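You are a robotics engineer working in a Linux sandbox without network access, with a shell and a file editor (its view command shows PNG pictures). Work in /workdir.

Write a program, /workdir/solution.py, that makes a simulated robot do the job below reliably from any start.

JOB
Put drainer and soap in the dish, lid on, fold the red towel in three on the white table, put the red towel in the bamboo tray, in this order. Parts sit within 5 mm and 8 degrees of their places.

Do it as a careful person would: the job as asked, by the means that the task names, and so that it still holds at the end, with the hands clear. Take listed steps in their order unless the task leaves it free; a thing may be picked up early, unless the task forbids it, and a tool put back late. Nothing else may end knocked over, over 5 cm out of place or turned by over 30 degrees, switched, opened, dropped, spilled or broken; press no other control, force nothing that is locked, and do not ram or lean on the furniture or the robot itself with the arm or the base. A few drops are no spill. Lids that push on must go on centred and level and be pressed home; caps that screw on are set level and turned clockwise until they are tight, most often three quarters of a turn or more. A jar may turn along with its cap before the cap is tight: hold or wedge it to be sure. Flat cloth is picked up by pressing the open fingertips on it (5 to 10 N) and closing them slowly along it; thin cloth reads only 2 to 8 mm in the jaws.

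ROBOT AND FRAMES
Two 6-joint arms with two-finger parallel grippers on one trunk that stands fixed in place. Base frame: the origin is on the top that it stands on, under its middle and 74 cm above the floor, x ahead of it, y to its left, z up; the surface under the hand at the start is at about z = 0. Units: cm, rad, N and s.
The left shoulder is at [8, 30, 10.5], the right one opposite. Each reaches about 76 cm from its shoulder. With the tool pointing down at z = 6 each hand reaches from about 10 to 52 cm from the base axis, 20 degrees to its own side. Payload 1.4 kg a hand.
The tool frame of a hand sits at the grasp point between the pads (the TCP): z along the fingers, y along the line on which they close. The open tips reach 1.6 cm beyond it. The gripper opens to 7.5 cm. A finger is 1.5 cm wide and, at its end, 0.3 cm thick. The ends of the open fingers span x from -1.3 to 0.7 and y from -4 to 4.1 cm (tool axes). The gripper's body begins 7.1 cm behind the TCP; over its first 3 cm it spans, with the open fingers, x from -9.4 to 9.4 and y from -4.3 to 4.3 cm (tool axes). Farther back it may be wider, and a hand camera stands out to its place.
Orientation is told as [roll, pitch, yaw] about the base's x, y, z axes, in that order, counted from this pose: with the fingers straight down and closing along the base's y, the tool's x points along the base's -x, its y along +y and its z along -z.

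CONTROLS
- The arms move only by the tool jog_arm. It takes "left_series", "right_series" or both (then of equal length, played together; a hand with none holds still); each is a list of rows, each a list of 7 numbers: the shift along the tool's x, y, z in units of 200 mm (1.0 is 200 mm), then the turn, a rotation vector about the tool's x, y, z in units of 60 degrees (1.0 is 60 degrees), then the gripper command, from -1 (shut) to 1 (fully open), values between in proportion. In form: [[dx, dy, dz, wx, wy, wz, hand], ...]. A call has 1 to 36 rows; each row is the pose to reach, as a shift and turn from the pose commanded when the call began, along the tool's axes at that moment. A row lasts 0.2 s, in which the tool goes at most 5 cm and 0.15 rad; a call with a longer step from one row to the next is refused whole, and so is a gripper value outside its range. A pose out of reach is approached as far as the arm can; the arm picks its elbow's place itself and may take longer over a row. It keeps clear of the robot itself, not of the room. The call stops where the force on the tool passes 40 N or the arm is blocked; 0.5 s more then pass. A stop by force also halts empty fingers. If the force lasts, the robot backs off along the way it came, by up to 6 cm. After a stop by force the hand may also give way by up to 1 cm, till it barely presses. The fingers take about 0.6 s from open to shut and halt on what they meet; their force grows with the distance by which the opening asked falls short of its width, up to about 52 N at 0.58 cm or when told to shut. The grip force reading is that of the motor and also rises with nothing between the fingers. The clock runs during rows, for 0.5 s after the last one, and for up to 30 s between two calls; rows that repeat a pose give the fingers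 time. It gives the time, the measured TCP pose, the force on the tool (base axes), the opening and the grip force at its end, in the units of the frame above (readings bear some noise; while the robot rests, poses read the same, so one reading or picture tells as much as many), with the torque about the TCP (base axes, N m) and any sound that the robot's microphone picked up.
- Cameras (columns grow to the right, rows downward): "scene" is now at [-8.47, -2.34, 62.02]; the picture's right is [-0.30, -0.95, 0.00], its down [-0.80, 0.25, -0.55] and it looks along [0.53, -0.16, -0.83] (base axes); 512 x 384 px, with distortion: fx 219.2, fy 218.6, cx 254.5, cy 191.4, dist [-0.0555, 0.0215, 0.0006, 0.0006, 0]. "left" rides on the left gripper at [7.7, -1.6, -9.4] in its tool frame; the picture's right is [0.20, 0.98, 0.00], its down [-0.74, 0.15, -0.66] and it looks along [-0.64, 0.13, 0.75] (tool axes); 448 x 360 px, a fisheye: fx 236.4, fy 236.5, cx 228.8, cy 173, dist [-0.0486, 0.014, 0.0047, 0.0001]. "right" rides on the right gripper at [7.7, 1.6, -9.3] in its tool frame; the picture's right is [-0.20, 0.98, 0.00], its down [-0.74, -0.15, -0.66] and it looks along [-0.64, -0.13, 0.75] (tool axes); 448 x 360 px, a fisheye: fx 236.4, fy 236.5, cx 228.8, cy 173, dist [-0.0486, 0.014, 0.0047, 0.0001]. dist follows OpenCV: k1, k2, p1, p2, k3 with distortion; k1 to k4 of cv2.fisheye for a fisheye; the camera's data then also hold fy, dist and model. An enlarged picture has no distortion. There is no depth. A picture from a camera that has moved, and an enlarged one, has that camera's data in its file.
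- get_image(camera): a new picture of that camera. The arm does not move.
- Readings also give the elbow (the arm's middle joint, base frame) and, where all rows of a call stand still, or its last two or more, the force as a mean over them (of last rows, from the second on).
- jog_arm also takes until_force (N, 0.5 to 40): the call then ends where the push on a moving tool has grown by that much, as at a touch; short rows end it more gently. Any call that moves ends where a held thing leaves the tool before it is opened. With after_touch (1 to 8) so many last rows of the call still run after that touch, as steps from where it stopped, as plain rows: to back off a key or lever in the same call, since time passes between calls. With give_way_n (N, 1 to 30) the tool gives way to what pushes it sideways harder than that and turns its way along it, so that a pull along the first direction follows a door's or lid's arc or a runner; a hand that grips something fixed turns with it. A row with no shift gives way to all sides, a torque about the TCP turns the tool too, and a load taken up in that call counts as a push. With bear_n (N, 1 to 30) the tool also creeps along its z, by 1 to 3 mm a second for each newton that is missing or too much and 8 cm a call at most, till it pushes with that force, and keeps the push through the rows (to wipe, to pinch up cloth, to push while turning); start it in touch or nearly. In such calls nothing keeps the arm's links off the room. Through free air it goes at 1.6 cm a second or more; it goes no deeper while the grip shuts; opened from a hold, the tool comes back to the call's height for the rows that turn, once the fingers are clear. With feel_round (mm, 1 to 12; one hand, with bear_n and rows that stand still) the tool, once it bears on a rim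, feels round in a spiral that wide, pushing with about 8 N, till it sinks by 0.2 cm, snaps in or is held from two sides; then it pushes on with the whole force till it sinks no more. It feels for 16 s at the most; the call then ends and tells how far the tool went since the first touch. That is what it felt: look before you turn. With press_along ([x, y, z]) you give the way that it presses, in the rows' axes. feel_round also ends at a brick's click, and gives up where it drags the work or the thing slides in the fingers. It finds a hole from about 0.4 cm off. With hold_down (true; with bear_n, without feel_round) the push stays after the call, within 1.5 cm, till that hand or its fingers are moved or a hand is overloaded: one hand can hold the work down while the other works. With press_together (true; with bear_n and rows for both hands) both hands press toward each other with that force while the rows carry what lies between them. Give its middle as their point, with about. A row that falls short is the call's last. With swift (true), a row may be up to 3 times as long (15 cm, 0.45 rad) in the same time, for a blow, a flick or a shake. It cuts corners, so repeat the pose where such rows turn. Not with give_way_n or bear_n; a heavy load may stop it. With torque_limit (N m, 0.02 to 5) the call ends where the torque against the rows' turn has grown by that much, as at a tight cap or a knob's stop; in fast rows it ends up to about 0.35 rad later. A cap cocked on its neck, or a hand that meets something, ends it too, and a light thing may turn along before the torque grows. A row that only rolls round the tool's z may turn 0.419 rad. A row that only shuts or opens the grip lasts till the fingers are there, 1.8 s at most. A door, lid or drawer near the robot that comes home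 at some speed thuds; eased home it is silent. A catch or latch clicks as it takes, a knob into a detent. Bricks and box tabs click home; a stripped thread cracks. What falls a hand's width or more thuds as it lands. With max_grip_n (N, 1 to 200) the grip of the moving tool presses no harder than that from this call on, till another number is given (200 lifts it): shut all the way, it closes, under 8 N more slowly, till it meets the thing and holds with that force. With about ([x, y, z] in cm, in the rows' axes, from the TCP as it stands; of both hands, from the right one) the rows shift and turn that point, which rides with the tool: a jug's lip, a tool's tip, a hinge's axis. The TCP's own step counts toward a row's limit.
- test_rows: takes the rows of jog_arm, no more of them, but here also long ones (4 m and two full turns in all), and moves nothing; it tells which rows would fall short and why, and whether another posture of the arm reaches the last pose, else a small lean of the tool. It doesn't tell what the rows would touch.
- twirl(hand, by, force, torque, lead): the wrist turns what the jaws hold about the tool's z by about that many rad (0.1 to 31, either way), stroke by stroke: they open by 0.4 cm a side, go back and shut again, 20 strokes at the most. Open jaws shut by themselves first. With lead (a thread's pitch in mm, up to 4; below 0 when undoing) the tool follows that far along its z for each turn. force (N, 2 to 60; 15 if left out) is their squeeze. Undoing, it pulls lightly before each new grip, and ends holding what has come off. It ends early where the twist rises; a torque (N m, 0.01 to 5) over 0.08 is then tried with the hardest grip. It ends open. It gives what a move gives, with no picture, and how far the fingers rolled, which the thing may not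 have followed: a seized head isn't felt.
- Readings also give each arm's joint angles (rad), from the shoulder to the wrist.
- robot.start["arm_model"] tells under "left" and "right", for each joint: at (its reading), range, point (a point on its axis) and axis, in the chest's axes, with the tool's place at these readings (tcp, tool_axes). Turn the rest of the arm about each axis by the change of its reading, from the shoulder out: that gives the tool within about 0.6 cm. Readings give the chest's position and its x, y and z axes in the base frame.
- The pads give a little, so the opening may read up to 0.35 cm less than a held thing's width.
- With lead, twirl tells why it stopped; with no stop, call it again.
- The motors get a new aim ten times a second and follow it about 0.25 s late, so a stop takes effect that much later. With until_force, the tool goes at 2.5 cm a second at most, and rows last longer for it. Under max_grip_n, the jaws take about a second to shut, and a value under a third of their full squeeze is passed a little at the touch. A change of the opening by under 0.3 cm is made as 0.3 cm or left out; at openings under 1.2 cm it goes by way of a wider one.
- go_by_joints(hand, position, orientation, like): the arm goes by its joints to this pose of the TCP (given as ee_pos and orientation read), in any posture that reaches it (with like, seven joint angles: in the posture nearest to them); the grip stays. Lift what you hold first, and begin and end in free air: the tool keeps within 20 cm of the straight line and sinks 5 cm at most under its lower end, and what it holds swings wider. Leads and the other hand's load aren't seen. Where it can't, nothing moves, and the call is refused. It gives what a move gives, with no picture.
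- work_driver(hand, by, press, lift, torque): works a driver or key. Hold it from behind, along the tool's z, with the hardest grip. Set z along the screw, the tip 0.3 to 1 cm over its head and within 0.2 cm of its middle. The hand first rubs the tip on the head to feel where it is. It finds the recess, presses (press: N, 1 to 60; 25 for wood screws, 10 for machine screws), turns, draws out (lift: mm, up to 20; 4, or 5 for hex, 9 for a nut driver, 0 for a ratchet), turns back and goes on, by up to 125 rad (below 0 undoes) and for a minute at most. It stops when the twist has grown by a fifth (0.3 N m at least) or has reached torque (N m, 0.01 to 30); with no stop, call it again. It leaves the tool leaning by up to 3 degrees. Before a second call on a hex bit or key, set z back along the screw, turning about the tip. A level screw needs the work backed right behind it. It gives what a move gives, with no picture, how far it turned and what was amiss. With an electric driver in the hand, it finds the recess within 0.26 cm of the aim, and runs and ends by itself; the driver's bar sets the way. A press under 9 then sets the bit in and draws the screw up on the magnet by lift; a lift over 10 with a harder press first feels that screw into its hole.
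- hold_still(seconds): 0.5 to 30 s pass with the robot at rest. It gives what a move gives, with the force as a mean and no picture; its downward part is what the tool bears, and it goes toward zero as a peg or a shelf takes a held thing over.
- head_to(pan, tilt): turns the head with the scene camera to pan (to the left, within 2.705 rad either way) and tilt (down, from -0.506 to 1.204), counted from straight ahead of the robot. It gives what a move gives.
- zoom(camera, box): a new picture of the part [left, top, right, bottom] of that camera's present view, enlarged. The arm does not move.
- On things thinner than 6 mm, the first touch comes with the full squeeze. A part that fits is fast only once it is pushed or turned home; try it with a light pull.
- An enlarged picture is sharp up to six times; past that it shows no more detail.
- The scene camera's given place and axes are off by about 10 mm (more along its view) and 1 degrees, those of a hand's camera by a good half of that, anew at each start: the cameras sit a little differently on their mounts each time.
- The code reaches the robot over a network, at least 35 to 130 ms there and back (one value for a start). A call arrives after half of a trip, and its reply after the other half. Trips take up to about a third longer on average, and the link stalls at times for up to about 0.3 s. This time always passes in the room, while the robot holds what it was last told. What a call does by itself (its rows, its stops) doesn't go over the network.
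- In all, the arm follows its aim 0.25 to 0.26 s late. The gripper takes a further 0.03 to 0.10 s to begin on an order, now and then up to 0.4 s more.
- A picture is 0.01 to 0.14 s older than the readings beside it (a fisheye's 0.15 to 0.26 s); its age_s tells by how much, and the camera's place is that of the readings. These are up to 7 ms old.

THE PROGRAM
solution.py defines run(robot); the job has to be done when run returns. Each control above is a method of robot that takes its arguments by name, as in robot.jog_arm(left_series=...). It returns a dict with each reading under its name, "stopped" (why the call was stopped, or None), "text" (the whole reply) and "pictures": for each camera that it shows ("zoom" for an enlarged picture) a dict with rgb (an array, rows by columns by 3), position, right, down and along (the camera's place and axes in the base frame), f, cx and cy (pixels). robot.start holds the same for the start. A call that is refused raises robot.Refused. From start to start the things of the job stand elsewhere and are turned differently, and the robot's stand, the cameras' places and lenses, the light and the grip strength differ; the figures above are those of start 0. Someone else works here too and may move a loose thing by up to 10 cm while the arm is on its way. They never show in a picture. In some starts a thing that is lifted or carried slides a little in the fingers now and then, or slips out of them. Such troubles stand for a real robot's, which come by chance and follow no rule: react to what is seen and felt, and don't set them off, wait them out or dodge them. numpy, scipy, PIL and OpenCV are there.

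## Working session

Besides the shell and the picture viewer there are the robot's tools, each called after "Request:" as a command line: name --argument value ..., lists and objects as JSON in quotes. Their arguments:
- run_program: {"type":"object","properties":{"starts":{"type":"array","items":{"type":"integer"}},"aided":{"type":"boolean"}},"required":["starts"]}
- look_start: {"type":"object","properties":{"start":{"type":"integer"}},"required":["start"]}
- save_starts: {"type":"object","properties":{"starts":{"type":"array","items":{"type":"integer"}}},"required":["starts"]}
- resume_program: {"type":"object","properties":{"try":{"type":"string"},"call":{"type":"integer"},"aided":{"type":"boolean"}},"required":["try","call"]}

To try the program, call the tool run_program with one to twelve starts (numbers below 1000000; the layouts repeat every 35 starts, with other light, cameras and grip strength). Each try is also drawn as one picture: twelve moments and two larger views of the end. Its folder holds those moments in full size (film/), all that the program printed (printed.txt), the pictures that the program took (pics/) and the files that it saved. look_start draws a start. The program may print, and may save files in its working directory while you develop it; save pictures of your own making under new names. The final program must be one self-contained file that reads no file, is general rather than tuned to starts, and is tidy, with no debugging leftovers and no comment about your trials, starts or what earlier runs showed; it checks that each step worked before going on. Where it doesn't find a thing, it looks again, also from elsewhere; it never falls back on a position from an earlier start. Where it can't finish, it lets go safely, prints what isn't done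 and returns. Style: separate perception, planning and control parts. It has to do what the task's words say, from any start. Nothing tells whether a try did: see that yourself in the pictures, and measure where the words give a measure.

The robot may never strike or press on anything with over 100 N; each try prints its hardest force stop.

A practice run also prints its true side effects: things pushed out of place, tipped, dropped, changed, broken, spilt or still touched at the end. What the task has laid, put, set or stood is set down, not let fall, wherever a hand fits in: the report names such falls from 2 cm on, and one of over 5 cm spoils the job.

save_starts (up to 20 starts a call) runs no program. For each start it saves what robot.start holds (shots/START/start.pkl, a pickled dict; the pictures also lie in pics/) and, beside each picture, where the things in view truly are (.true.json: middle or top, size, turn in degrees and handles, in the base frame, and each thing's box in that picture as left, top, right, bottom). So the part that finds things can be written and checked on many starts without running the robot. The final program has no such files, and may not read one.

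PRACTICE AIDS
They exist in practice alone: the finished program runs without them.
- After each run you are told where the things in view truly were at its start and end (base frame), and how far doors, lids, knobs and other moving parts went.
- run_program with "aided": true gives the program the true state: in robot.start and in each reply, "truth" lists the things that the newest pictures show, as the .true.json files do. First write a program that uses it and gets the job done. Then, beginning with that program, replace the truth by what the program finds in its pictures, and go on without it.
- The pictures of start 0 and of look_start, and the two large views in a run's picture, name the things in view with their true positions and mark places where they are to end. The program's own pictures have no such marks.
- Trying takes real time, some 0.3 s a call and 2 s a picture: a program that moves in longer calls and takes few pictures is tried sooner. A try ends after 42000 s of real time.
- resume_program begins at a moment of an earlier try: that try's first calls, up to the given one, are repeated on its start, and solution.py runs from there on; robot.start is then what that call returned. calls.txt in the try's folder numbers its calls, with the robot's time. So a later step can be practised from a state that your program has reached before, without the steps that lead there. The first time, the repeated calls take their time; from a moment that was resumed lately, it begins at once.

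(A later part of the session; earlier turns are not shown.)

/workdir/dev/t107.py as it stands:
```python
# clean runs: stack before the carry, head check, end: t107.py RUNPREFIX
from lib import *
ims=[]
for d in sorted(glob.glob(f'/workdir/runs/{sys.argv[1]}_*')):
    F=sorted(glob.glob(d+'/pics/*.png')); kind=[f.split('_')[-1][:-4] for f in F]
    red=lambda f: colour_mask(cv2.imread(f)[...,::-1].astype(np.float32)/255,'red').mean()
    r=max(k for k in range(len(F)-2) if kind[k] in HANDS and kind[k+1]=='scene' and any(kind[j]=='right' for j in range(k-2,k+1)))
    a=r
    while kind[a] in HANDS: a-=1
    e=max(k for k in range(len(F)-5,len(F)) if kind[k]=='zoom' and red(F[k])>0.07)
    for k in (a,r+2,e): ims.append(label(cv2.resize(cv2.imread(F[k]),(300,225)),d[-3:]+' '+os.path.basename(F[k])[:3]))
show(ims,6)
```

Request:
run_program --starts '[628,629,630,631,632,633,634,635,636,637,638,639]'

```text
start 628: the program ran to its end; ended at 304 s after 222 calls; force stops 0; side effects: none; picture: runs/091_start628/film.png
truly, at the start (base frame, cm): teal soap dish middle [55.4, -7.5, 0.7], turned -146.0 degrees; slatted soap drainer middle [49.3, 6.4, 0.7], turned -156.0 degrees; purple soap bar middle [34.1, -0.1, 1.0], turned 1.0 degrees; teal china lid middle [21.4, -14.1, 3.2], turned 85.0 degrees; red towel middle [32.0, 22.3, 2.0], its own corners [[42.1, 32.2, 0.3], [27.3, 27.1, 0.3], [22.2, 22.8, 3.0], [41.5, 12.7, 0.3]], 26% lying open; white table top [27.1, 20.7, 0.0], turned 101.0 degrees; bamboo tray inside top [21.7, 58.9, 0.6], turned 95.0 degrees; succulent middle [11.2, -44.6, 5.3], turned 101.0 degrees; bamboo tray middle [21.7, 58.9, 1.4], turned 95.0 degrees
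truly, at the end (base frame, cm): teal soap dish middle [55.4, -7.5, 0.7], turned -146.0 degrees; teal china lid middle [55.5, -7.2, 3.7], turned 34.0 degrees; red towel middle [22.4, 58.5, 1.5], its own corners [[36.8, 67.4, 1.3], [7.3, 66.0, 2.2], [9.4, 48.7, 1.1], [37.9, 51.8, 0.9]], 36% lying open; white table top [27.1, 20.7, 0.0], turned 101.0 degrees; bamboo tray inside top [22.4, 59.2, 0.6], turned 95.0 degrees
The job is done.

start 629: the program ran to its end; ended at 286 s after 228 calls; force stops 0; side effects: none; picture: runs/091_start629/film.png
truly, at the start (base frame, cm): teal soap dish middle [35.0, -34.4, 0.7], turned -171.0 degrees; slatted soap drainer middle [48.6, -37.9, 0.7], turned 149.0 degrees; purple soap bar middle [53.7, -4.4, 1.0], turned -70.0 degrees; teal china lid middle [32.9, -19.9, 3.2], turned 169.0 degrees; red towel middle [34.2, 2.3, 2.0], its own corners [[48.4, 7.0, 1.0], [31.9, 9.5, 0.3], [14.0, 2.5, 0.3], [39.5, -10.2, 0.5]], 33% lying open; white table top [27.7, 4.6, 0.0], turned 77.0 degrees; bamboo tray inside top [42.2, 43.5, 0.6], turned 71.0 degrees; bamboo tray middle [42.2, 43.5, 1.4], turned 71.0 degrees
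truly, at the end (base frame, cm): teal soap dish middle [35.0, -34.4, 0.7], turned -171.0 degrees; teal china lid middle [35.2, -34.3, 3.7], turned -172.0 degrees; red towel middle [42.6, 43.0, 1.7], its own corners [[58.6, 44.1, 3.0], [31.1, 53.5, 1.5], [29.3, 37.1, 0.9], [56.0, 34.1, 0.9]], 33% lying open; white table top [27.7, 4.6, 0.0], turned 77.0 degrees; bamboo tray inside top [42.5, 43.4, 0.6], turned 72.0 degrees
The job is done.

start 630: the program ran to its end; ended at 422 s after 304 calls; force stops 0; side effects: none; picture: runs/091_start630/film.png
truly, at the start (base frame, cm): teal soap dish middle [36.2, -34.8, 0.7], turned 57.0 degrees; slatted soap drainer middle [46.4, -19.6, 0.7], turned 160.0 degrees; purple soap bar middle [35.4, -11.2, 1.0], turned -110.0 degrees; teal china lid middle [18.6, -16.9, 3.2], turned -149.0 degrees; red towel middle [43.0, 4.0, 1.8], its own corners [[56.0, 10.4, 0.3], [40.1, 10.7, 0.3], [22.4, 2.6, 0.5], [48.8, -9.4, 0.3]], 33% lying open; white table top [31.8, 7.7, 0.0], turned 76.0 degrees; bamboo tray inside top [47.2, 46.7, 0.6], turned 97.0 degrees; bamboo tray middle [47.2, 46.7, 1.4], turned 97.0 degrees
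truly, at the end (base frame, cm): teal soap dish middle [36.0, -34.7, 0.7], turned 57.0 degrees; teal china lid middle [36.0, -34.7, 3.7], turned -123.0 degrees; red towel middle [46.5, 45.6, 1.5], its own corners [[60.6, 39.1, 0.9], [32.4, 36.7, 1.0], [31.4, 52.2, 1.4], [60.9, 53.9, 3.0]], 34% lying open; white table top [31.8, 7.7, 0.0], turned 76.0 degrees; bamboo tray inside top [47.1, 47.1, 0.6], turned 95.0 degrees
The job is done.

start 631: the program ran to its end; ended at 292 s after 224 calls; force stops 0; side effects: none; picture: runs/091_start631/film.png
truly, at the start (base frame, cm): teal soap dish middle [29.5, -15.7, 0.7], turned 160.0 degrees; slatted soap drainer middle [28.7, 4.7, 0.7], turned 119.0 degrees; purple soap bar middle [47.3, -7.7, 1.0], turned 30.0 degrees; teal china lid middle [14.7, 13.3, 3.2], turned -87.0 degrees; red towel middle [52.7, 8.2, 2.0], its own corners [[66.3, 2.8, 0.7], [55.3, 14.6, 0.3], [37.9, 21.7, 1.7], [48.6, -3.7, 0.3]], 29% lying open; white table top [45.7, 22.0, 0.0], turned 32.0 degrees; bamboo tray inside top [78.5, 42.1, 0.6], turned 44.0 degrees; bamboo tray middle [78.5, 42.1, 1.4], turned 44.0 degrees
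truly, at the end (base frame, cm): teal soap dish middle [29.7, -15.2, 0.7], turned 161.0 degrees; teal china lid middle [29.6, -14.9, 3.7], turned -19.0 degrees; red towel middle [78.7, 42.9, 1.7], its own corners [[94.0, 37.9, 3.0], [73.2, 57.6, 2.0], [62.9, 45.8, 0.9], [85.2, 28.9, 0.9]], 33% lying open; white table top [45.7, 22.0, 0.0], turned 32.0 degrees; bamboo tray inside top [78.5, 42.8, 0.6], turned 45.0 degrees
The job is done.

start 632: the program ran to its end; ended at 296 s after 219 calls; force stops 0; side effects: none; picture: runs/091_start632/film.png
truly, at the start (base frame, cm): teal soap dish middle [20.4, -21.2, 0.7], turned -87.0 degrees; slatted soap drainer middle [21.9, 5.6, 0.7], turned 129.0 degrees; purple soap bar middle [42.7, -1.4, 1.0], turned -75.0 degrees; teal china lid middle [10.0, -7.6, 3.2], turned -128.0 degrees; red towel middle [35.0, 20.1, 2.0], its own corners [[46.5, 28.5, 2.3], [32.3, 26.8, 0.3], [16.9, 23.0, 4.4], [39.8, 7.5, 0.3]], 29% lying open; white table top [27.0, 24.4, 0.0], turned 56.0 degrees; bamboo tray inside top [55.7, 54.8, 0.6], turned 52.0 degrees; bamboo tray middle [55.7, 54.8, 1.4], turned 52.0 degrees
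truly, at the end (base frame, cm): teal soap dish middle [19.7, -21.3, 0.7], turned -87.0 degrees; teal china lid middle [19.7, -21.4, 3.7], turned -88.0 degrees; red towel middle [54.4, 54.0, 1.5], its own corners [[70.7, 51.2, 1.6], [47.1, 69.1, 1.1], [38.0, 55.9, 0.9], [61.3, 39.4, 0.9]], 34% lying open; white table top [27.0, 24.4, 0.0], turned 56.0 degrees; bamboo tray inside top [56.0, 55.7, 0.6], turned 55.0 degrees
The job is done.

start 633: the program ran to its end; ended at 386 s after 297 calls; force stops 0; side effects: none; picture: runs/091_start633/film.png
truly, at the start (base frame, cm): teal soap dish middle [30.4, -19.6, 0.7], turned 174.0 degrees; slatted soap drainer middle [43.7, -16.0, 0.7], turned 56.0 degrees; purple soap bar middle [50.6, -0.8, 1.0], turned -154.0 degrees; teal china lid middle [48.5, -35.7, 3.2], turned 175.0 degrees; red towel middle [35.9, 7.8, 2.0], its own corners [[48.0, 16.0, 0.9], [32.0, 13.4, 0.3], [16.5, 4.5, 2.7], [43.4, -2.6, 0.3]], 29% lying open; white table top [24.8, 5.7, 0.0], turned 89.0 degrees; bamboo tray inside top [37.3, 33.7, 0.6], turned 97.0 degrees; bamboo tray middle [37.3, 33.7, 1.4], turned 97.0 degrees
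truly, at the end (base frame, cm): teal soap dish middle [30.5, -19.0, 0.7], turned 174.0 degrees; teal china lid middle [30.7, -18.9, 3.7], turned 174.0 degrees; red towel middle [35.8, 30.9, 1.5], its own corners [[50.1, 40.4, 1.5], [20.7, 37.5, 0.9], [22.6, 21.5, 1.1], [51.1, 25.4, 0.9]], 35% lying open; white table top [24.8, 5.7, 0.0], turned 89.0 degrees; bamboo tray inside top [35.6, 33.9, 0.6], turned 94.0 degrees; bamboo tray middle [35.6, 33.9, 1.4], turned 94.0 degrees
The job is done.

start 634: the program ran to its end; ended at 294 s after 209 calls; force stops 0; side effects: none; picture: runs/091_start634/film.png
truly, at the start (base frame, cm): teal soap dish middle [34.1, -27.7, 0.7], turned 71.0 degrees; slatted soap drainer middle [32.9, -40.6, 0.7], turned -3.0 degrees; purple soap bar middle [48.1, -9.6, 1.0], turned 65.0 degrees; teal china lid middle [17.7, -12.4, 3.2], turned -131.0 degrees; red towel middle [34.2, 5.8, 2.0], its own corners [[47.5, 10.2, 0.8], [32.1, 12.5, 0.3], [25.8, 12.1, 3.2], [38.1, -6.6, 0.3]], 27% lying open; white table top [26.8, 7.5, 0.0], turned 76.0 degrees; bamboo tray inside top [36.1, 45.9, 0.6], turned 88.0 degrees; bamboo tray middle [36.1, 45.9, 1.4], turned 88.0 degrees
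truly, at the end (base frame, cm): teal soap dish middle [33.6, -27.4, 0.7], turned 71.0 degrees; teal china lid middle [33.7, -27.3, 3.7], turned -109.0 degrees; red towel middle [35.5, 44.1, 1.4], its own corners [[50.5, 52.0, 1.0], [21.0, 52.0, 1.0], [21.3, 36.3, 0.9], [50.2, 36.2, 0.9]], 35% lying open; white table top [26.8, 7.5, 0.0], turned 76.0 degrees; bamboo tray inside top [35.8, 45.4, 0.6], turned 86.0 degrees
The job is done.

start 635: the program ran to its end; ended at 288 s after 237 calls; force stops 0; side effects: none; picture: runs/091_start635/film.png
truly, at the start (base frame, cm): teal soap dish middle [21.1, -16.4, 0.7], turned 158.0 degrees; slatted soap drainer middle [41.8, -44.5, 0.7], turned -177.0 degrees; purple soap bar middle [36.4, -21.0, 1.0], turned -88.0 degrees; teal china lid middle [50.3, -22.2, 3.2], turned 103.0 degrees; red towel middle [35.7, 5.6, 2.0], its own corners [[49.5, 8.9, 0.4], [34.1, 12.3, 0.3], [28.0, 11.3, 3.3], [37.4, -7.2, 0.3]], 26% lying open; white table top [30.7, 6.9, 0.0], turned 77.0 degrees; bamboo tray inside top [40.4, 37.5, 0.6], turned 59.0 degrees; bamboo tray middle [40.4, 37.5, 1.4], turned 59.0 degrees
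truly, at the end (base frame, cm): teal soap dish middle [20.8, -16.1, 0.7], turned 157.0 degrees; teal china lid middle [20.6, -16.1, 3.7], turned 157.0 degrees; red towel middle [41.6, 37.0, 1.8], its own corners [[57.6, 35.3, 3.0], [32.8, 50.3, 2.9], [26.4, 39.7, 2.9], [48.3, 22.8, 0.9]], 32% lying open; white table top [30.7, 6.9, 0.0], turned 77.0 degrees; bamboo tray inside top [41.2, 37.7, 0.6], turned 58.0 degrees; bamboo tray middle [41.2, 37.7, 1.4], turned 58.0 degrees
The job is done.

start 636: the program ran to its end; ended at 314 s after 236 calls; force stops 0; side effects: none; picture: runs/091_start636/film.png
truly, at the start (base frame, cm): teal soap dish middle [23.3, -24.7, 0.7], turned 15.0 degrees; slatted soap drainer middle [37.9, -11.5, 0.7], turned -37.0 degrees; purple soap bar middle [50.6, 2.7, 1.0], turned 177.0 degrees; teal china lid middle [19.2, -0.2, 3.2], turned 144.0 degrees; red towel middle [32.6, 15.6, 1.9], its own corners [[47.0, 16.3, 0.9], [33.4, 22.8, 0.3], [13.4, 22.6, 0.3], [31.3, 3.1, 0.3]], 31% lying open; white table top [25.2, 21.0, 0.0], turned 59.0 degrees; bamboo tray inside top [43.1, 44.3, 0.6], turned 58.0 degrees; bamboo tray middle [43.1, 44.3, 1.4], turned 58.0 degrees
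truly, at the end (base frame, cm): teal soap dish middle [23.3, -24.7, 0.7], turned 15.0 degrees; teal china lid middle [23.2, -24.9, 3.7], turned -165.0 degrees; red towel middle [45.0, 42.9, 1.7], its own corners [[61.1, 41.0, 3.1], [36.4, 56.3, 1.6], [28.5, 41.4, 0.9], [54.3, 29.7, 0.9]], 32% lying open; white table top [25.2, 21.0, 0.0], turned 59.0 degrees; bamboo tray inside top [44.2, 44.0, 0.6], turned 57.0 degrees
The job is done.

start 637: the program ran to its end; ended at 334 s after 254 calls; force stops 0; side effects: none; picture: runs/091_start637/film.png
truly, at the start (base frame, cm): teal soap dish middle [39.5, -22.0, 0.7], turned 25.0 degrees; slatted soap drainer middle [41.2, -43.0, 0.7], turned 160.0 degrees; purple soap bar middle [53.1, -18.9, 1.0], turned 2.0 degrees; teal china lid middle [21.5, -33.6, 3.2], turned -57.0 degrees; red towel middle [34.9, -0.7, 2.0], its own corners [[47.7, 5.5, 1.0], [32.0, 5.6, 0.3], [24.2, 4.8, 2.4], [38.8, -12.7, 0.3]], 26% lying open; white table top [30.5, -0.2, 0.0], turned 87.0 degrees; bamboo tray inside top [38.9, 30.7, 0.6], turned 80.0 degrees; bamboo tray middle [38.9, 30.7, 1.4], turned 80.0 degrees
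truly, at the end (base frame, cm): teal soap dish middle [39.5, -22.0, 0.7], turned 25.0 degrees; teal china lid middle [39.6, -22.0, 3.7], turned 25.0 degrees; red towel middle [39.6, 29.8, 1.7], its own corners [[55.4, 35.0, 0.9], [26.8, 38.9, 2.8], [24.1, 27.0, 0.9], [51.6, 19.4, 0.9]], 34% lying open; white table top [30.5, -0.2, 0.0], turned 87.0 degrees; bamboo tray inside top [39.8, 30.8, 0.6], turned 79.0 degrees; bamboo tray middle [39.8, 30.8, 1.4], turned 79.0 degrees
The job is done.

start 638: the program ran to its end; ended at 375 s after 285 calls; force stops 0; side effects: none; picture: runs/091_start638/film.png
truly, at the start (base frame, cm): teal soap dish middle [40.0, -35.6, 0.7], turned -63.0 degrees; slatted soap drainer middle [49.4, -17.3, 0.7], turned -95.0 degrees; purple soap bar middle [54.0, 3.2, 1.0], turned 107.0 degrees; teal china lid middle [19.5, -17.6, 3.2], turned 128.0 degrees; red towel middle [39.3, -0.1, 1.9], its own corners [[50.4, 9.5, 0.9], [34.7, 5.7, 0.3], [20.3, -6.9, 0.3], [48.5, -10.8, 0.3]], 33% lying open; white table top [29.0, 10.5, 0.0], turned 88.0 degrees; bamboo tray inside top [37.2, 37.8, 0.6], turned 90.0 degrees; bamboo tray middle [37.2, 37.8, 1.4], turned 90.0 degrees
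truly, at the end (base frame, cm): teal soap dish middle [40.5, -35.4, 0.7], turned -62.0 degrees; teal china lid middle [40.6, -35.5, 3.7], turned 118.0 degrees; red towel middle [36.5, 36.8, 1.7], its own corners [[51.6, 42.6, 4.7], [22.8, 44.5, 0.9], [23.8, 27.4, 0.9], [51.9, 32.4, 0.9]], 33% lying open; white table top [29.0, 10.5, 0.0], turned 88.0 degrees; bamboo tray inside top [36.7, 38.4, 0.6], turned 88.0 degrees
The job is done.

start 639: the program ran to its end; ended at 304 s after 235 calls; force stops 0; side effects: none; picture: runs/091_start639/film.png
truly, at the start (base frame, cm): teal soap dish middle [41.8, -15.7, 0.7], turned 109.0 degrees; slatted soap drainer middle [50.6, -37.3, 0.7], turned 159.0 degrees; purple soap bar middle [55.2, -19.0, 1.0], turned 115.0 degrees; teal china lid middle [25.2, -30.7, 3.2], turned -128.0 degrees; red towel middle [34.5, 7.0, 2.0], its own corners [[43.5, 17.7, 0.3], [29.3, 11.6, 0.3], [24.9, 7.8, 3.2], [45.0, -2.6, 0.3]], 28% lying open; white table top [28.2, 8.1, 0.0], turned 92.0 degrees; bamboo tray inside top [34.6, 44.5, 0.6], turned 87.0 degrees; bamboo tray middle [34.6, 44.5, 1.4], turned 87.0 degrees
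truly, at the end (base frame, cm): teal soap dish middle [41.8, -15.7, 0.7], turned 109.0 degrees; teal china lid middle [42.0, -15.5, 3.7], turned -71.0 degrees; red towel middle [35.4, 43.8, 1.6], its own corners [[49.4, 52.4, 1.6], [20.6, 50.5, 0.9], [22.3, 34.0, 0.9], [50.4, 40.1, 0.9]], 35% lying open; white table top [28.2, 8.1, 0.0], turned 92.0 degrees; bamboo tray inside top [34.8, 44.9, 0.6], turned 90.0 degrees
The job is done.
```

```bash
cd /workdir/dev; python3 t107.py 091; python3 - <<'E'
import numpy as np
C={628:[[36.8, 67.4, 1.3], [7.3, 66.0, 2.2], [9.4, 48.7, 1.1], [37.9, 51.8, 0.9]],
629:[[58.6, 44.1, 3.0], [31.1, 53.5, 1.5], [29.3, 37.1, 0.9], [56.0, 34.1, 0.9]],
630:[[60.6, 39.1, 0.9], [32.4, 36.7, 1.0], [31.4, 52.2, 1.4], [60.9, 53.9, 3.0]],
631:[[94.0, 37.9, 3.0], [73.2, 57.6, 2.0], [62.9, 45.8, 0.9], [85.2, 28.9, 0.9]],
632:[[70.7, 51.2, 1.6], [47.1, 69.1, 1.1], [38.0, 55.9, 0.9], [61.3, 39.4, 0.9]],
633:[[50.1, 40.4, 1.5], [20.7, 37.5, 0.9], [22.6, 21.5, 1.1], [51.1, 25.4, 0.9]],
634:[[50.5, 52.0, 1.0], [21.0, 52.0, 1.0], [21.3, 36.3, 0.9], [50.2, 36.2, 0.9]],
635:[[57.6, 35.3, 3.0], [32.8, 50.3, 2.9], [26.4, 39.7, 2.9], [48.3, 22.8, 0.9]],
636:[[61.1, 41.0, 3.1], [36.4, 56.3, 1.6], [28.5, 41.4, 0.9], [54.3, 29.7, 0.9]],
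637:[[55.4, 35.0, 0.9], [26.8, 38.9, 2.8], [24.1, 27.0, 0.9], [51.6, 19.4, 0.9]],
638:[[51.6, 42.6, 4.7], [22.8, 44.5, 0.9], [23.8, 27.4, 0.9], [51.9, 32.4, 0.9]],
639:[[49.4, 52.4, 1.6], [20.6, 50.5, 0.9], [22.3, 34.0, 0.9], [50.4, 40.1, 0.9]]}
for k,c in C.items():
    c=np.array(c); d=lambda a,b: round(float(np.linalg.norm(c[a]-c[b])),1)
    print(k,'long',d(0,1),d(2,3),'short',d(0,3),d(1,2))
E
```

```text
628 long 29.5 28.7 short 15.6 17.5
629 long 29.1 26.9 short 10.5 16.5
630 long 28.3 29.6 short 15.0 15.5
631 long 28.7 28.0 short 12.8 15.7
632 long 29.6 28.6 short 15.1 16.0
633 long 29.5 28.8 short 15.0 16.1
634 long 29.5 28.9 short 15.8 15.7
635 long 29.0 27.7 short 15.7 12.4
636 long 29.1 28.3 short 13.4 16.9
637 long 28.9 28.5 short 16.1 12.3
638 long 29.1 28.5 short 10.9 17.1
639 long 28.9 28.8 short 12.4 16.6
```

View /workdir/dev/t.png

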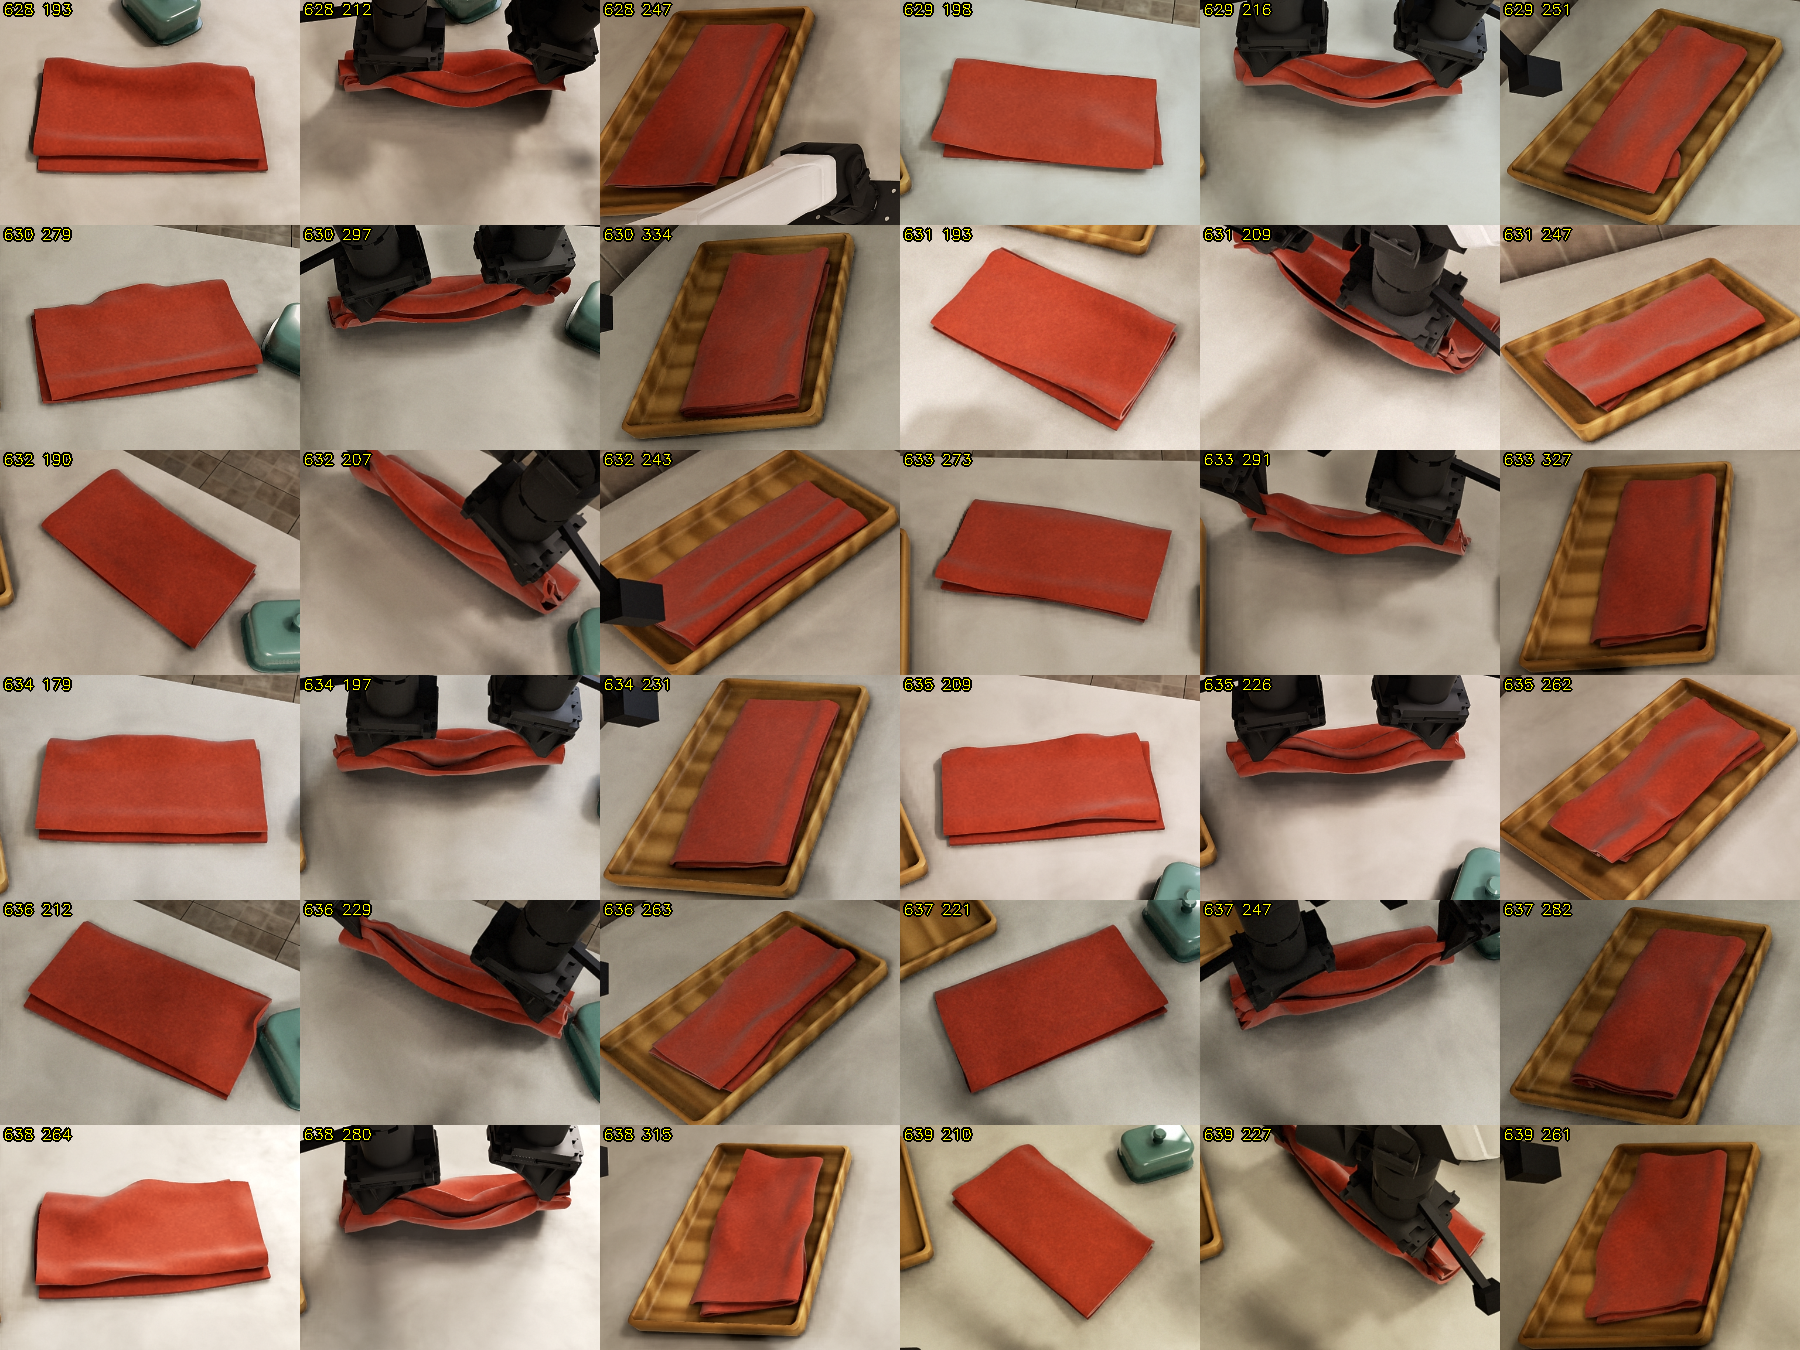

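Request:
run_program --starts '[640,641,642,643,644,645,646,647,648,649,650]'

```text
start 640: the program ran to its end; ended at 299 s after 227 calls; force stops 0; side effects: none; picture: runs/092_start640/film.png
truly, at the start (base frame, cm): teal soap dish middle [48.6, -33.4, 0.7], turned -10.0 degrees; slatted soap drainer middle [56.7, -14.0, 0.7], turned 60.0 degrees; purple soap bar middle [52.5, 6.5, 1.0], turned -20.0 degrees; teal china lid middle [25.7, -23.4, 3.2], turned -7.0 degrees; red towel middle [33.5, 8.6, 1.9], its own corners [[41.0, 21.0, 0.5], [27.5, 12.1, 0.3], [16.9, -1.7, 2.8], [44.5, 2.0, 0.3]], 28% lying open; white table top [25.1, 8.1, 0.0], turned 100.0 degrees; bamboo tray inside top [31.0, 43.9, 0.6], turned 109.0 degrees; bamboo tray middle [31.0, 43.9, 1.4], turned 109.0 degrees; succulent middle [8.0, -56.8, 5.3], turned 100.0 degrees
truly, at the end (base frame, cm): teal soap dish middle [48.6, -33.5, 0.7], turned -10.0 degrees; teal china lid middle [48.7, -33.7, 3.7], turned -9.0 degrees; red towel middle [30.3, 46.1, 1.5], its own corners [[19.1, 34.3, 2.0], [46.5, 45.3, 2.4], [41.1, 57.8, 0.9], [14.3, 47.7, 0.9]], 36% lying open; white table top [25.1, 8.1, 0.0], turned 100.0 degrees; bamboo tray inside top [30.9, 44.1, 0.6], turned 109.0 degrees; bamboo tray middle [30.9, 44.1, 1.4], turned 109.0 degrees
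The job is done.

start 641: the program ran to its end; ended at 299 s after 226 calls; force stops 0; side effects: none; picture: runs/092_start641/film.png
truly, at the start (base frame, cm): teal soap dish middle [34.6, -25.5, 0.7], turned 72.0 degrees; slatted soap drainer middle [49.2, -49.5, 0.7], turned -12.0 degrees; purple soap bar middle [45.3, -29.5, 1.0], turned -122.0 degrees; teal china lid middle [28.7, -46.7, 3.2], turned 32.0 degrees; red towel middle [35.5, -2.6, 2.0], its own corners [[44.3, 8.5, 0.7], [30.2, 1.8, 0.3], [24.2, -3.8, 3.5], [45.8, -10.3, 0.3]], 28% lying open; white table top [29.1, -3.2, 0.0], turned 84.0 degrees; bamboo tray inside top [37.8, 25.1, 0.6], turned 81.0 degrees; bamboo tray middle [37.8, 25.1, 1.4], turned 81.0 degrees; succulent middle [-5.5, -60.7, 5.3], turned 84.0 degrees
truly, at the end (base frame, cm): teal soap dish middle [34.6, -25.5, 0.7], turned 72.0 degrees; teal china lid middle [34.7, -25.8, 3.7], turned 72.0 degrees; red towel middle [37.0, 24.1, 1.6], its own corners [[52.4, 29.6, 1.8], [23.3, 33.4, 1.4], [22.2, 16.2, 0.9], [50.9, 16.4, 0.9]], 34% lying open; white table top [29.1, -3.2, 0.0], turned 84.0 degrees; bamboo tray inside top [37.6, 24.8, 0.6], turned 81.0 degrees; bamboo tray middle [37.6, 24.8, 1.4], turned 81.0 degrees
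The job is done.

start 642: the program ran to its end; ended at 342 s after 266 calls; force stops 0; side effects: none; picture: runs/092_start642/film.png
truly, at the start (base frame, cm): teal soap dish middle [31.3, -19.4, 0.7], turned 164.0 degrees; slatted soap drainer middle [41.5, -44.3, 0.7], turned -56.0 degrees; purple soap bar middle [49.3, -25.2, 1.0], turned 137.0 degrees; teal china lid middle [27.2, -34.6, 3.2], turned 0.0 degrees; red towel middle [31.6, 5.6, 2.0], its own corners [[43.5, 12.9, 0.3], [28.8, 12.0, 0.4], [11.4, 3.5, 0.8], [36.9, -6.1, 0.3]], 30% lying open; white table top [25.0, 4.0, 0.0], turned 78.0 degrees; bamboo tray inside top [41.5, 42.9, 0.6], turned 66.0 degrees; bamboo tray middle [41.5, 42.9, 1.4], turned 66.0 degrees
truly, at the end (base frame, cm): teal soap dish middle [31.3, -19.4, 0.7], turned 164.0 degrees; teal china lid middle [31.5, -19.3, 3.7], turned -15.0 degrees; red towel middle [41.3, 41.1, 1.5], its own corners [[58.0, 40.9, 1.3], [31.8, 54.9, 0.9], [25.0, 40.0, 0.9], [52.2, 29.8, 0.9]], 34% lying open; white table top [25.0, 4.0, 0.0], turned 78.0 degrees; bamboo tray inside top [41.3, 43.5, 0.6], turned 65.0 degrees
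The job is done.

start 643: the program ran to its end; ended at 302 s after 226 calls; force stops 0; side effects: none; picture: runs/092_start643/film.png
truly, at the start (base frame, cm): teal soap dish middle [40.8, -10.2, 0.7], turned 46.0 degrees; slatted soap drainer middle [23.8, -20.0, 0.7], turned -139.0 degrees; purple soap bar middle [31.1, -2.5, 1.0], turned 8.0 degrees; teal china lid middle [24.4, 5.7, 3.2], turned -136.0 degrees; red towel middle [41.0, 24.7, 2.0], its own corners [[53.4, 22.7, 1.7], [41.3, 29.7, 0.3], [22.2, 31.5, 0.3], [39.2, 12.3, 0.5]], 31% lying open; white table top [33.5, 28.7, 0.0], turned 54.0 degrees; bamboo tray inside top [53.1, 50.0, 0.6], turned 34.0 degrees; bamboo tray middle [53.1, 50.0, 1.4], turned 34.0 degrees
truly, at the end (base frame, cm): teal soap dish middle [40.9, -10.2, 0.7], turned 46.0 degrees; teal china lid middle [41.2, -10.2, 3.7], turned -134.0 degrees; red towel middle [50.8, 49.1, 1.6], its own corners [[64.4, 40.1, 3.2], [50.4, 65.5, 0.9], [36.7, 56.6, 0.9], [53.2, 33.5, 0.9]], 34% lying open; white table top [33.5, 28.7, 0.0], turned 54.0 degrees; bamboo tray inside top [52.7, 50.0, 0.6], turned 33.0 degrees
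The job is done.

start 644: the program ran to its end; ended at 285 s after 218 calls; force stops 0; side effects: none; picture: runs/092_start644/film.png
truly, at the start (base frame, cm): teal soap dish middle [30.6, -2.9, 0.7], turned -41.0 degrees; slatted soap drainer middle [23.9, -24.2, 0.7], turned -176.0 degrees; purple soap bar middle [37.5, -14.3, 1.0], turned 139.0 degrees; teal china lid middle [10.6, 6.8, 3.2], turned -64.0 degrees; red towel middle [49.3, 19.3, 2.0], its own corners [[61.2, 23.9, 0.3], [48.6, 26.5, 0.3], [40.8, 25.8, 2.6], [51.7, 6.0, 0.3]], 27% lying open; white table top [41.8, 23.9, 0.0], turned 36.0 degrees; bamboo tray inside top [66.5, 40.6, 0.6], turned 29.0 degrees; bamboo tray middle [66.5, 40.6, 1.4], turned 29.0 degrees
truly, at the end (base frame, cm): teal soap dish middle [30.6, -3.0, 0.7], turned -41.0 degrees; teal china lid middle [30.6, -2.9, 3.7], turned -42.0 degrees; red towel middle [66.9, 38.6, 1.8], its own corners [[80.0, 29.1, 2.6], [66.2, 54.6, 0.9], [53.7, 48.7, 0.9], [67.2, 23.0, 0.9]], 32% lying open; white table top [41.8, 23.9, 0.0], turned 36.0 degrees; bamboo tray inside top [68.1, 39.7, 0.6], turned 29.0 degrees
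The job is done.

start 645: the program ran to its end; ended at 353 s after 258 calls; force stops 0; side effects: none; picture: runs/092_start645/film.png
truly, at the start (base frame, cm): teal soap dish middle [33.1, -3.9, 0.7], turned 49.0 degrees; slatted soap drainer middle [33.8, -18.1, 0.7], turned -114.0 degrees; purple soap bar middle [19.1, 7.4, 1.0], turned 137.0 degrees; teal china lid middle [17.1, -12.9, 3.2], turned -118.0 degrees; red towel middle [41.1, 22.0, 2.0], its own corners [[55.2, 18.4, 0.8], [43.4, 28.8, 0.3], [26.9, 34.8, 4.1], [38.3, 9.1, 0.3]], 29% lying open; white table top [36.2, 25.1, 0.0], turned 46.0 degrees; bamboo tray middle [62.5, 46.9, 1.4], turned 65.0 degrees
truly, at the end (base frame, cm): teal soap dish middle [32.7, -4.6, 0.7], turned 50.0 degrees; teal china lid middle [32.8, -4.9, 3.7], turned -130.0 degrees; red towel middle [62.5, 46.7, 1.7], its own corners [[44.9, 44.4, 2.9], [72.0, 33.8, 0.9], [78.9, 50.4, 0.9], [52.6, 58.9, 0.9]], 36% lying open; white table top [36.2, 25.1, 0.0], turned 46.0 degrees; bamboo tray inside top [62.8, 46.2, 0.6], turned 62.0 degrees
The job is done.

start 646: the program ran to its end; ended at 410 s after 360 calls; force stops 0; side effects: none; picture: runs/092_start646/film.png
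truly, at the start (base frame, cm): teal soap dish middle [52.3, -30.6, 0.7], turned -28.0 degrees; slatted soap drainer middle [53.8, -47.9, 0.7], turned 170.0 degrees; purple soap bar middle [37.4, -28.9, 1.0], turned 54.0 degrees; teal china lid middle [19.3, -42.3, 3.2], turned -130.0 degrees; red towel middle [39.3, -2.5, 1.9], its own corners [[53.2, 2.3, 0.6], [37.6, 4.6, 0.4], [19.8, -0.4, 2.4], [43.8, -15.2, 0.3]], 30% lying open; white table top [30.2, -5.4, 0.0], turned 92.0 degrees; bamboo tray inside top [39.8, 25.7, 0.6], turned 77.0 degrees; bamboo tray middle [39.8, 25.7, 1.4], turned 77.0 degrees; succulent middle [4.3, -67.3, 5.3], turned 92.0 degrees
truly, at the end (base frame, cm): teal soap dish middle [52.5, -30.2, 0.7], turned -30.0 degrees; teal china lid middle [52.6, -30.3, 3.7], turned -30.0 degrees; red towel middle [41.2, 24.9, 1.4], its own corners [[57.2, 30.1, 1.4], [28.5, 35.0, 0.9], [25.5, 19.3, 0.9], [54.5, 14.8, 0.9]], 35% lying open; white table top [30.2, -5.4, 0.0], turned 92.0 degrees; bamboo tray inside top [40.8, 26.1, 0.6], turned 81.0 degrees; bamboo tray middle [40.8, 26.1, 1.4], turned 81.0 degrees
The job is done.

start 647: the program ran to its end; ended at 407 s after 368 calls; force stops 1, the hardest at 40 N; side effects: none; picture: runs/092_start647/film.png
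truly, at the start (base frame, cm): teal soap dish middle [44.0, -26.3, 0.7], turned 109.0 degrees; slatted soap drainer middle [39.0, -44.6, 0.7], turned -94.0 degrees; purple soap bar middle [55.0, -30.2, 1.0], turned -86.0 degrees; teal china lid middle [18.9, -24.1, 3.2], turned 73.0 degrees; red towel middle [35.1, 3.8, 1.9], its own corners [[47.3, 11.3, 0.3], [31.4, 10.0, 0.3], [24.4, 6.3, 3.0], [42.2, -7.6, 0.3]], 27% lying open; white table top [31.4, 3.9, 0.0], turned 76.0 degrees; bamboo tray middle [48.7, 39.8, 1.4], turned 66.0 degrees
truly, at the end (base frame, cm): teal soap dish middle [44.0, -26.3, 0.7], turned 109.0 degrees; teal china lid middle [44.2, -26.3, 3.7], turned 109.0 degrees; red towel middle [47.1, 38.5, 1.5], its own corners [[63.7, 40.5, 2.9], [36.4, 50.9, 1.7], [31.3, 39.0, 0.9], [57.7, 26.8, 0.9]], 36% lying open; white table top [31.4, 3.9, 0.0], turned 76.0 degrees; bamboo tray inside top [48.3, 39.4, 0.6], turned 66.0 degrees
The job is done.

start 648: the program ran to its end; ended at 291 s after 220 calls; force stops 0; side effects: none; picture: runs/092_start648/film.png
truly, at the start (base frame, cm): teal soap dish middle [18.1, 5.5, 0.7], turned -46.0 degrees; slatted soap drainer middle [27.9, -25.8, 0.7], turned -3.0 degrees; purple soap bar middle [34.7, -7.1, 1.0], turned 20.0 degrees; teal china lid middle [15.6, -14.8, 3.2], turned 23.0 degrees; red towel middle [42.0, 17.7, 1.9], its own corners [[54.4, 25.1, 0.5], [39.0, 24.3, 0.3], [31.1, 19.7, 2.8], [49.9, 6.6, 0.3]], 29% lying open; white table top [29.5, 22.6, 0.0], turned 56.0 degrees; bamboo tray inside top [54.7, 51.1, 0.6], turned 65.0 degrees; bamboo tray middle [54.7, 51.1, 1.4], turned 65.0 degrees
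truly, at the end (base frame, cm): teal soap dish middle [17.7, 5.2, 0.7], turned -45.0 degrees; teal china lid middle [17.8, 5.3, 3.7], turned -45.0 degrees; red towel middle [53.9, 47.9, 1.5], its own corners [[70.0, 48.2, 2.3], [43.7, 60.9, 3.1], [37.8, 47.2, 0.9], [64.2, 34.7, 0.9]], 34% lying open; white table top [29.5, 22.6, 0.0], turned 56.0 degrees; bamboo tray inside top [54.1, 49.9, 0.6], turned 63.0 degrees
The job is done.

start 649: the program ran to its end; ended at 313 s after 257 calls; force stops 0; side effects: none; picture: runs/092_start649/film.png
truly, at the start (base frame, cm): teal soap dish middle [51.2, -31.8, 0.7], turned -11.0 degrees; slatted soap drainer middle [56.8, -16.9, 0.7], turned -13.0 degrees; purple soap bar middle [47.9, -8.7, 1.0], turned 28.0 degrees; teal china lid middle [23.1, -9.0, 3.2], turned 31.0 degrees; red towel middle [32.6, 6.8, 2.0], its own corners [[42.2, 16.8, 0.3], [27.6, 11.5, 0.3], [21.4, 7.6, 3.1], [41.1, -3.2, 0.3]], 27% lying open; white table top [29.0, 11.7, 0.0], turned 92.0 degrees; bamboo tray inside top [29.4, 52.0, 0.6], turned 85.0 degrees; bamboo tray middle [29.4, 52.0, 1.4], turned 85.0 degrees; succulent middle [3.3, -50.3, 5.3], turned 92.0 degrees
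truly, at the end (base frame, cm): teal soap dish middle [51.2, -31.8, 0.7], turned -11.0 degrees; teal china lid middle [51.4, -31.9, 3.7], turned -11.0 degrees; red towel middle [28.7, 50.8, 1.7], its own corners [[45.0, 54.4, 1.6], [16.5, 60.6, 0.9], [14.4, 41.2, 1.1], [43.7, 41.3, 1.0]], 38% lying open; white table top [29.0, 11.7, 0.0], turned 92.0 degrees; bamboo tray inside top [29.3, 51.2, 0.6], turned 84.0 degrees
The job is done.

start 650: the program ran to its end; ended at 284 s after 215 calls; force stops 0; side effects: none; picture: runs/092_start650/film.png
truly, at the start (base frame, cm): teal soap dish middle [32.2, -30.3, 0.7], turned 65.0 degrees; slatted soap drainer middle [31.1, -15.0, 0.7], turned 143.0 degrees; purple soap bar middle [48.9, -24.0, 1.0], turned -141.0 degrees; teal china lid middle [14.5, -16.6, 3.2], turned 128.0 degrees; red towel middle [40.0, 8.0, 2.0], its own corners [[49.0, 19.9, 1.8], [35.3, 14.0, 0.3], [21.0, 0.7, 0.3], [49.7, -1.9, 0.5]], 33% lying open; white table top [25.4, 9.1, 0.0], turned 78.0 degrees; bamboo tray inside top [45.1, 45.5, 0.6], turned 69.0 degrees; bamboo tray middle [45.1, 45.5, 1.4], turned 69.0 degrees
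truly, at the end (base frame, cm): teal soap dish middle [32.7, -30.5, 0.7], turned 66.0 degrees; teal china lid middle [32.8, -30.6, 3.7], turned 66.0 degrees; red towel middle [43.9, 44.0, 1.6], its own corners [[60.4, 47.2, 1.9], [32.4, 55.6, 0.9], [28.6, 39.7, 1.0], [55.9, 32.8, 0.9]], 35% lying open; white table top [25.4, 9.1, 0.0], turned 78.0 degrees; bamboo tray inside top [45.2, 45.7, 0.6], turned 70.0 degrees
The job is done.
```

```bash
cd /workdir/dev; python3 t107.py 092; python3 - <<'E'
import numpy as np
C={640:[[19.1, 34.3, 2.0], [46.5, 45.3, 2.4], [41.1, 57.8, 0.9], [14.3, 47.7, 0.9]],
641:[[52.4, 29.6, 1.8], [23.3, 33.4, 1.4], [22.2, 16.2, 0.9], [50.9, 16.4, 0.9]],
642:[[58.0, 40.9, 1.3], [31.8, 54.9, 0.9], [25.0, 40.0, 0.9], [52.2, 29.8, 0.9]],
643:[[64.4, 40.1, 3.2], [50.4, 65.5, 0.9], [36.7, 56.6, 0.9], [53.2, 33.5, 0.9]],
644:[[80.0, 29.1, 2.6], [66.2, 54.6, 0.9], [53.7, 48.7, 0.9], [67.2, 23.0, 0.9]],
645:[[44.9, 44.4, 2.9], [72.0, 33.8, 0.9], [78.9, 50.4, 0.9], [52.6, 58.9, 0.9]],
646:[[57.2, 30.1, 1.4], [28.5, 35.0, 0.9], [25.5, 19.3, 0.9], [54.5, 14.8, 0.9]],
647:[[63.7, 40.5, 2.9], [36.4, 50.9, 1.7], [31.3, 39.0, 0.9], [57.7, 26.8, 0.9]],
648:[[70.0, 48.2, 2.3], [43.7, 60.9, 3.1], [37.8, 47.2, 0.9], [64.2, 34.7, 0.9]],
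649:[[45.0, 54.4, 1.6], [16.5, 60.6, 0.9], [14.4, 41.2, 1.1], [43.7, 41.3, 1.0]],
650:[[60.4, 47.2, 1.9], [32.4, 55.6, 0.9], [28.6, 39.7, 1.0], [55.9, 32.8, 0.9]]}
for k,c in C.items():
    c=np.array(c); d=lambda a,b: round(float(np.linalg.norm(c[a]-c[b])),1)
    print(k,'long',d(0,1),d(2,3),'short',d(0,3),d(1,2))
E
for d in ../runs/091_* ../runs/092_*; do echo -n "${d: -3} "; ls $d/pics/*.png | sed 's/.*_\([a-z]\)[a-z]*.png/\1/' | tr -d '\n' | sed 's/[sz][sz]*/./g' | cut -c1-230; done
```

```text
640 long 29.5 28.6 short 14.3 13.7
641 long 29.3 28.7 short 13.3 17.2
642 long 29.7 29.0 short 12.5 16.4
643 long 29.1 28.4 short 13.2 16.3
644 long 29.0 29.0 short 14.3 13.8
645 long 29.2 27.6 short 16.5 18.0
646 long 29.1 29.3 short 15.5 16.0
647 long 29.2 29.1 short 15.1 13.0
648 long 29.2 29.2 short 14.8 15.1
649 long 29.2 29.3 short 13.2 19.5
650 long 29.2 28.2 short 15.1 16.3
628 lr.rrrrrrrrr.rrrrrrrrr.rrrrrrrrrr.lr.lr.l.lr.l.
629 lr.rrrrrrr.rrrrrrrrrrrrrrrr.rrrrrrrr.lr.lr.l.lr.l.
630 lr.rrr.rrr.rrrrrrrr.rrrrrrr.rrrrrrrrr.lr.lr.lr.l.lr.l.
631 lr.rrrrrrrrr.rrrrrrrr.rrrrrrrr.lr.lr.l.lr.l.
632 lr.rrrrrrrrr.rrrrrrrrr.rrrrrrrr.lr.lr.l.lr.l.
633 lr.rrrrrrrr.rrrrrrrrrrr.rrrrrrrr.rrrrrrrrr.l.lr.lr.l.lr.lr.l.
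634 lr.rrrrrrr.rrrrrrrr.rrrrrrrr.lr.lr.l.lr.l.
635 lr.rrrrrrrrr.rrrrrrr.rrrrrrrrrr.l.lr.lr.l.lr.l.
636 lr.rrrrrrr.l.rrrrrrrr.rrrrrrrr.lrl.lr.l.lr.l.
637 lr.rrrrrrr.r.rrrrrrrrr.rrrrrrrrrr.l.lr.lr.l.lrl.l.
638 lr.rrrrrrrr.rrrr.lll.rrrrrrrrr.rrrrrrrrr.lr.lr.l.lr.l.
639 lr.rrrrrrrrrr.rrrrrrrr.rrrrrrrr.l.lr.lr.l.lr.l.
640 lr.rrrrrrrrr.rrrrrrrr.rrrrrrrrrrrrrr.lr.lr.l.lr.l.
641 lr.rrrrrrrr.rrrrrrr.rrrrrrrr.l.lr.lr.l.lr.l.
642 lr.rrrrrrr.rrr.rrrrrrrrr.rrrrrrrr.l.lr.lr.l.lr.l.
643 lr.rrrrrrrr.rrrrrrrrrr.rrrrrrrrrrrr.lr.lr.l.lr.l.
644 lr.rrrrrrrrr.rrrrrrr.rrrrrrrrrr.lr.lr.l.lr.l.
645 lr.rrrrrrrr.rrrrrrrr.rrrrrrrrr.lrl.lr.l.l.lr.l.l.
646 lr.rrrrrrr.rrr.rr.rrr.rrr.rrrrrrrrr.rrrrrrr.rrrrrrrrrr.l.lr.lr.l.lr.l.
647 lr.rr.rrr.r.r.r.rrrrrrrrr.rrrrrrr.rrrrrrrrrrrr.rrrrrrrrrrrrr.lr.lr.l.lr.l.
648 lr.rrrrrrr.rrrrrrrrr.rrrrrrrrrrr.lr.lr.l.lr.l.
649 lr.rrrrrrrrrrr.rrrrrrrr.rrrrrrrrrrrr.lr.lr.l.lr.l.l.
650 lr.rrrrrrrr.rrrrrrr.rrrrrrrrrr.lr.lr.l.lr.l.
```

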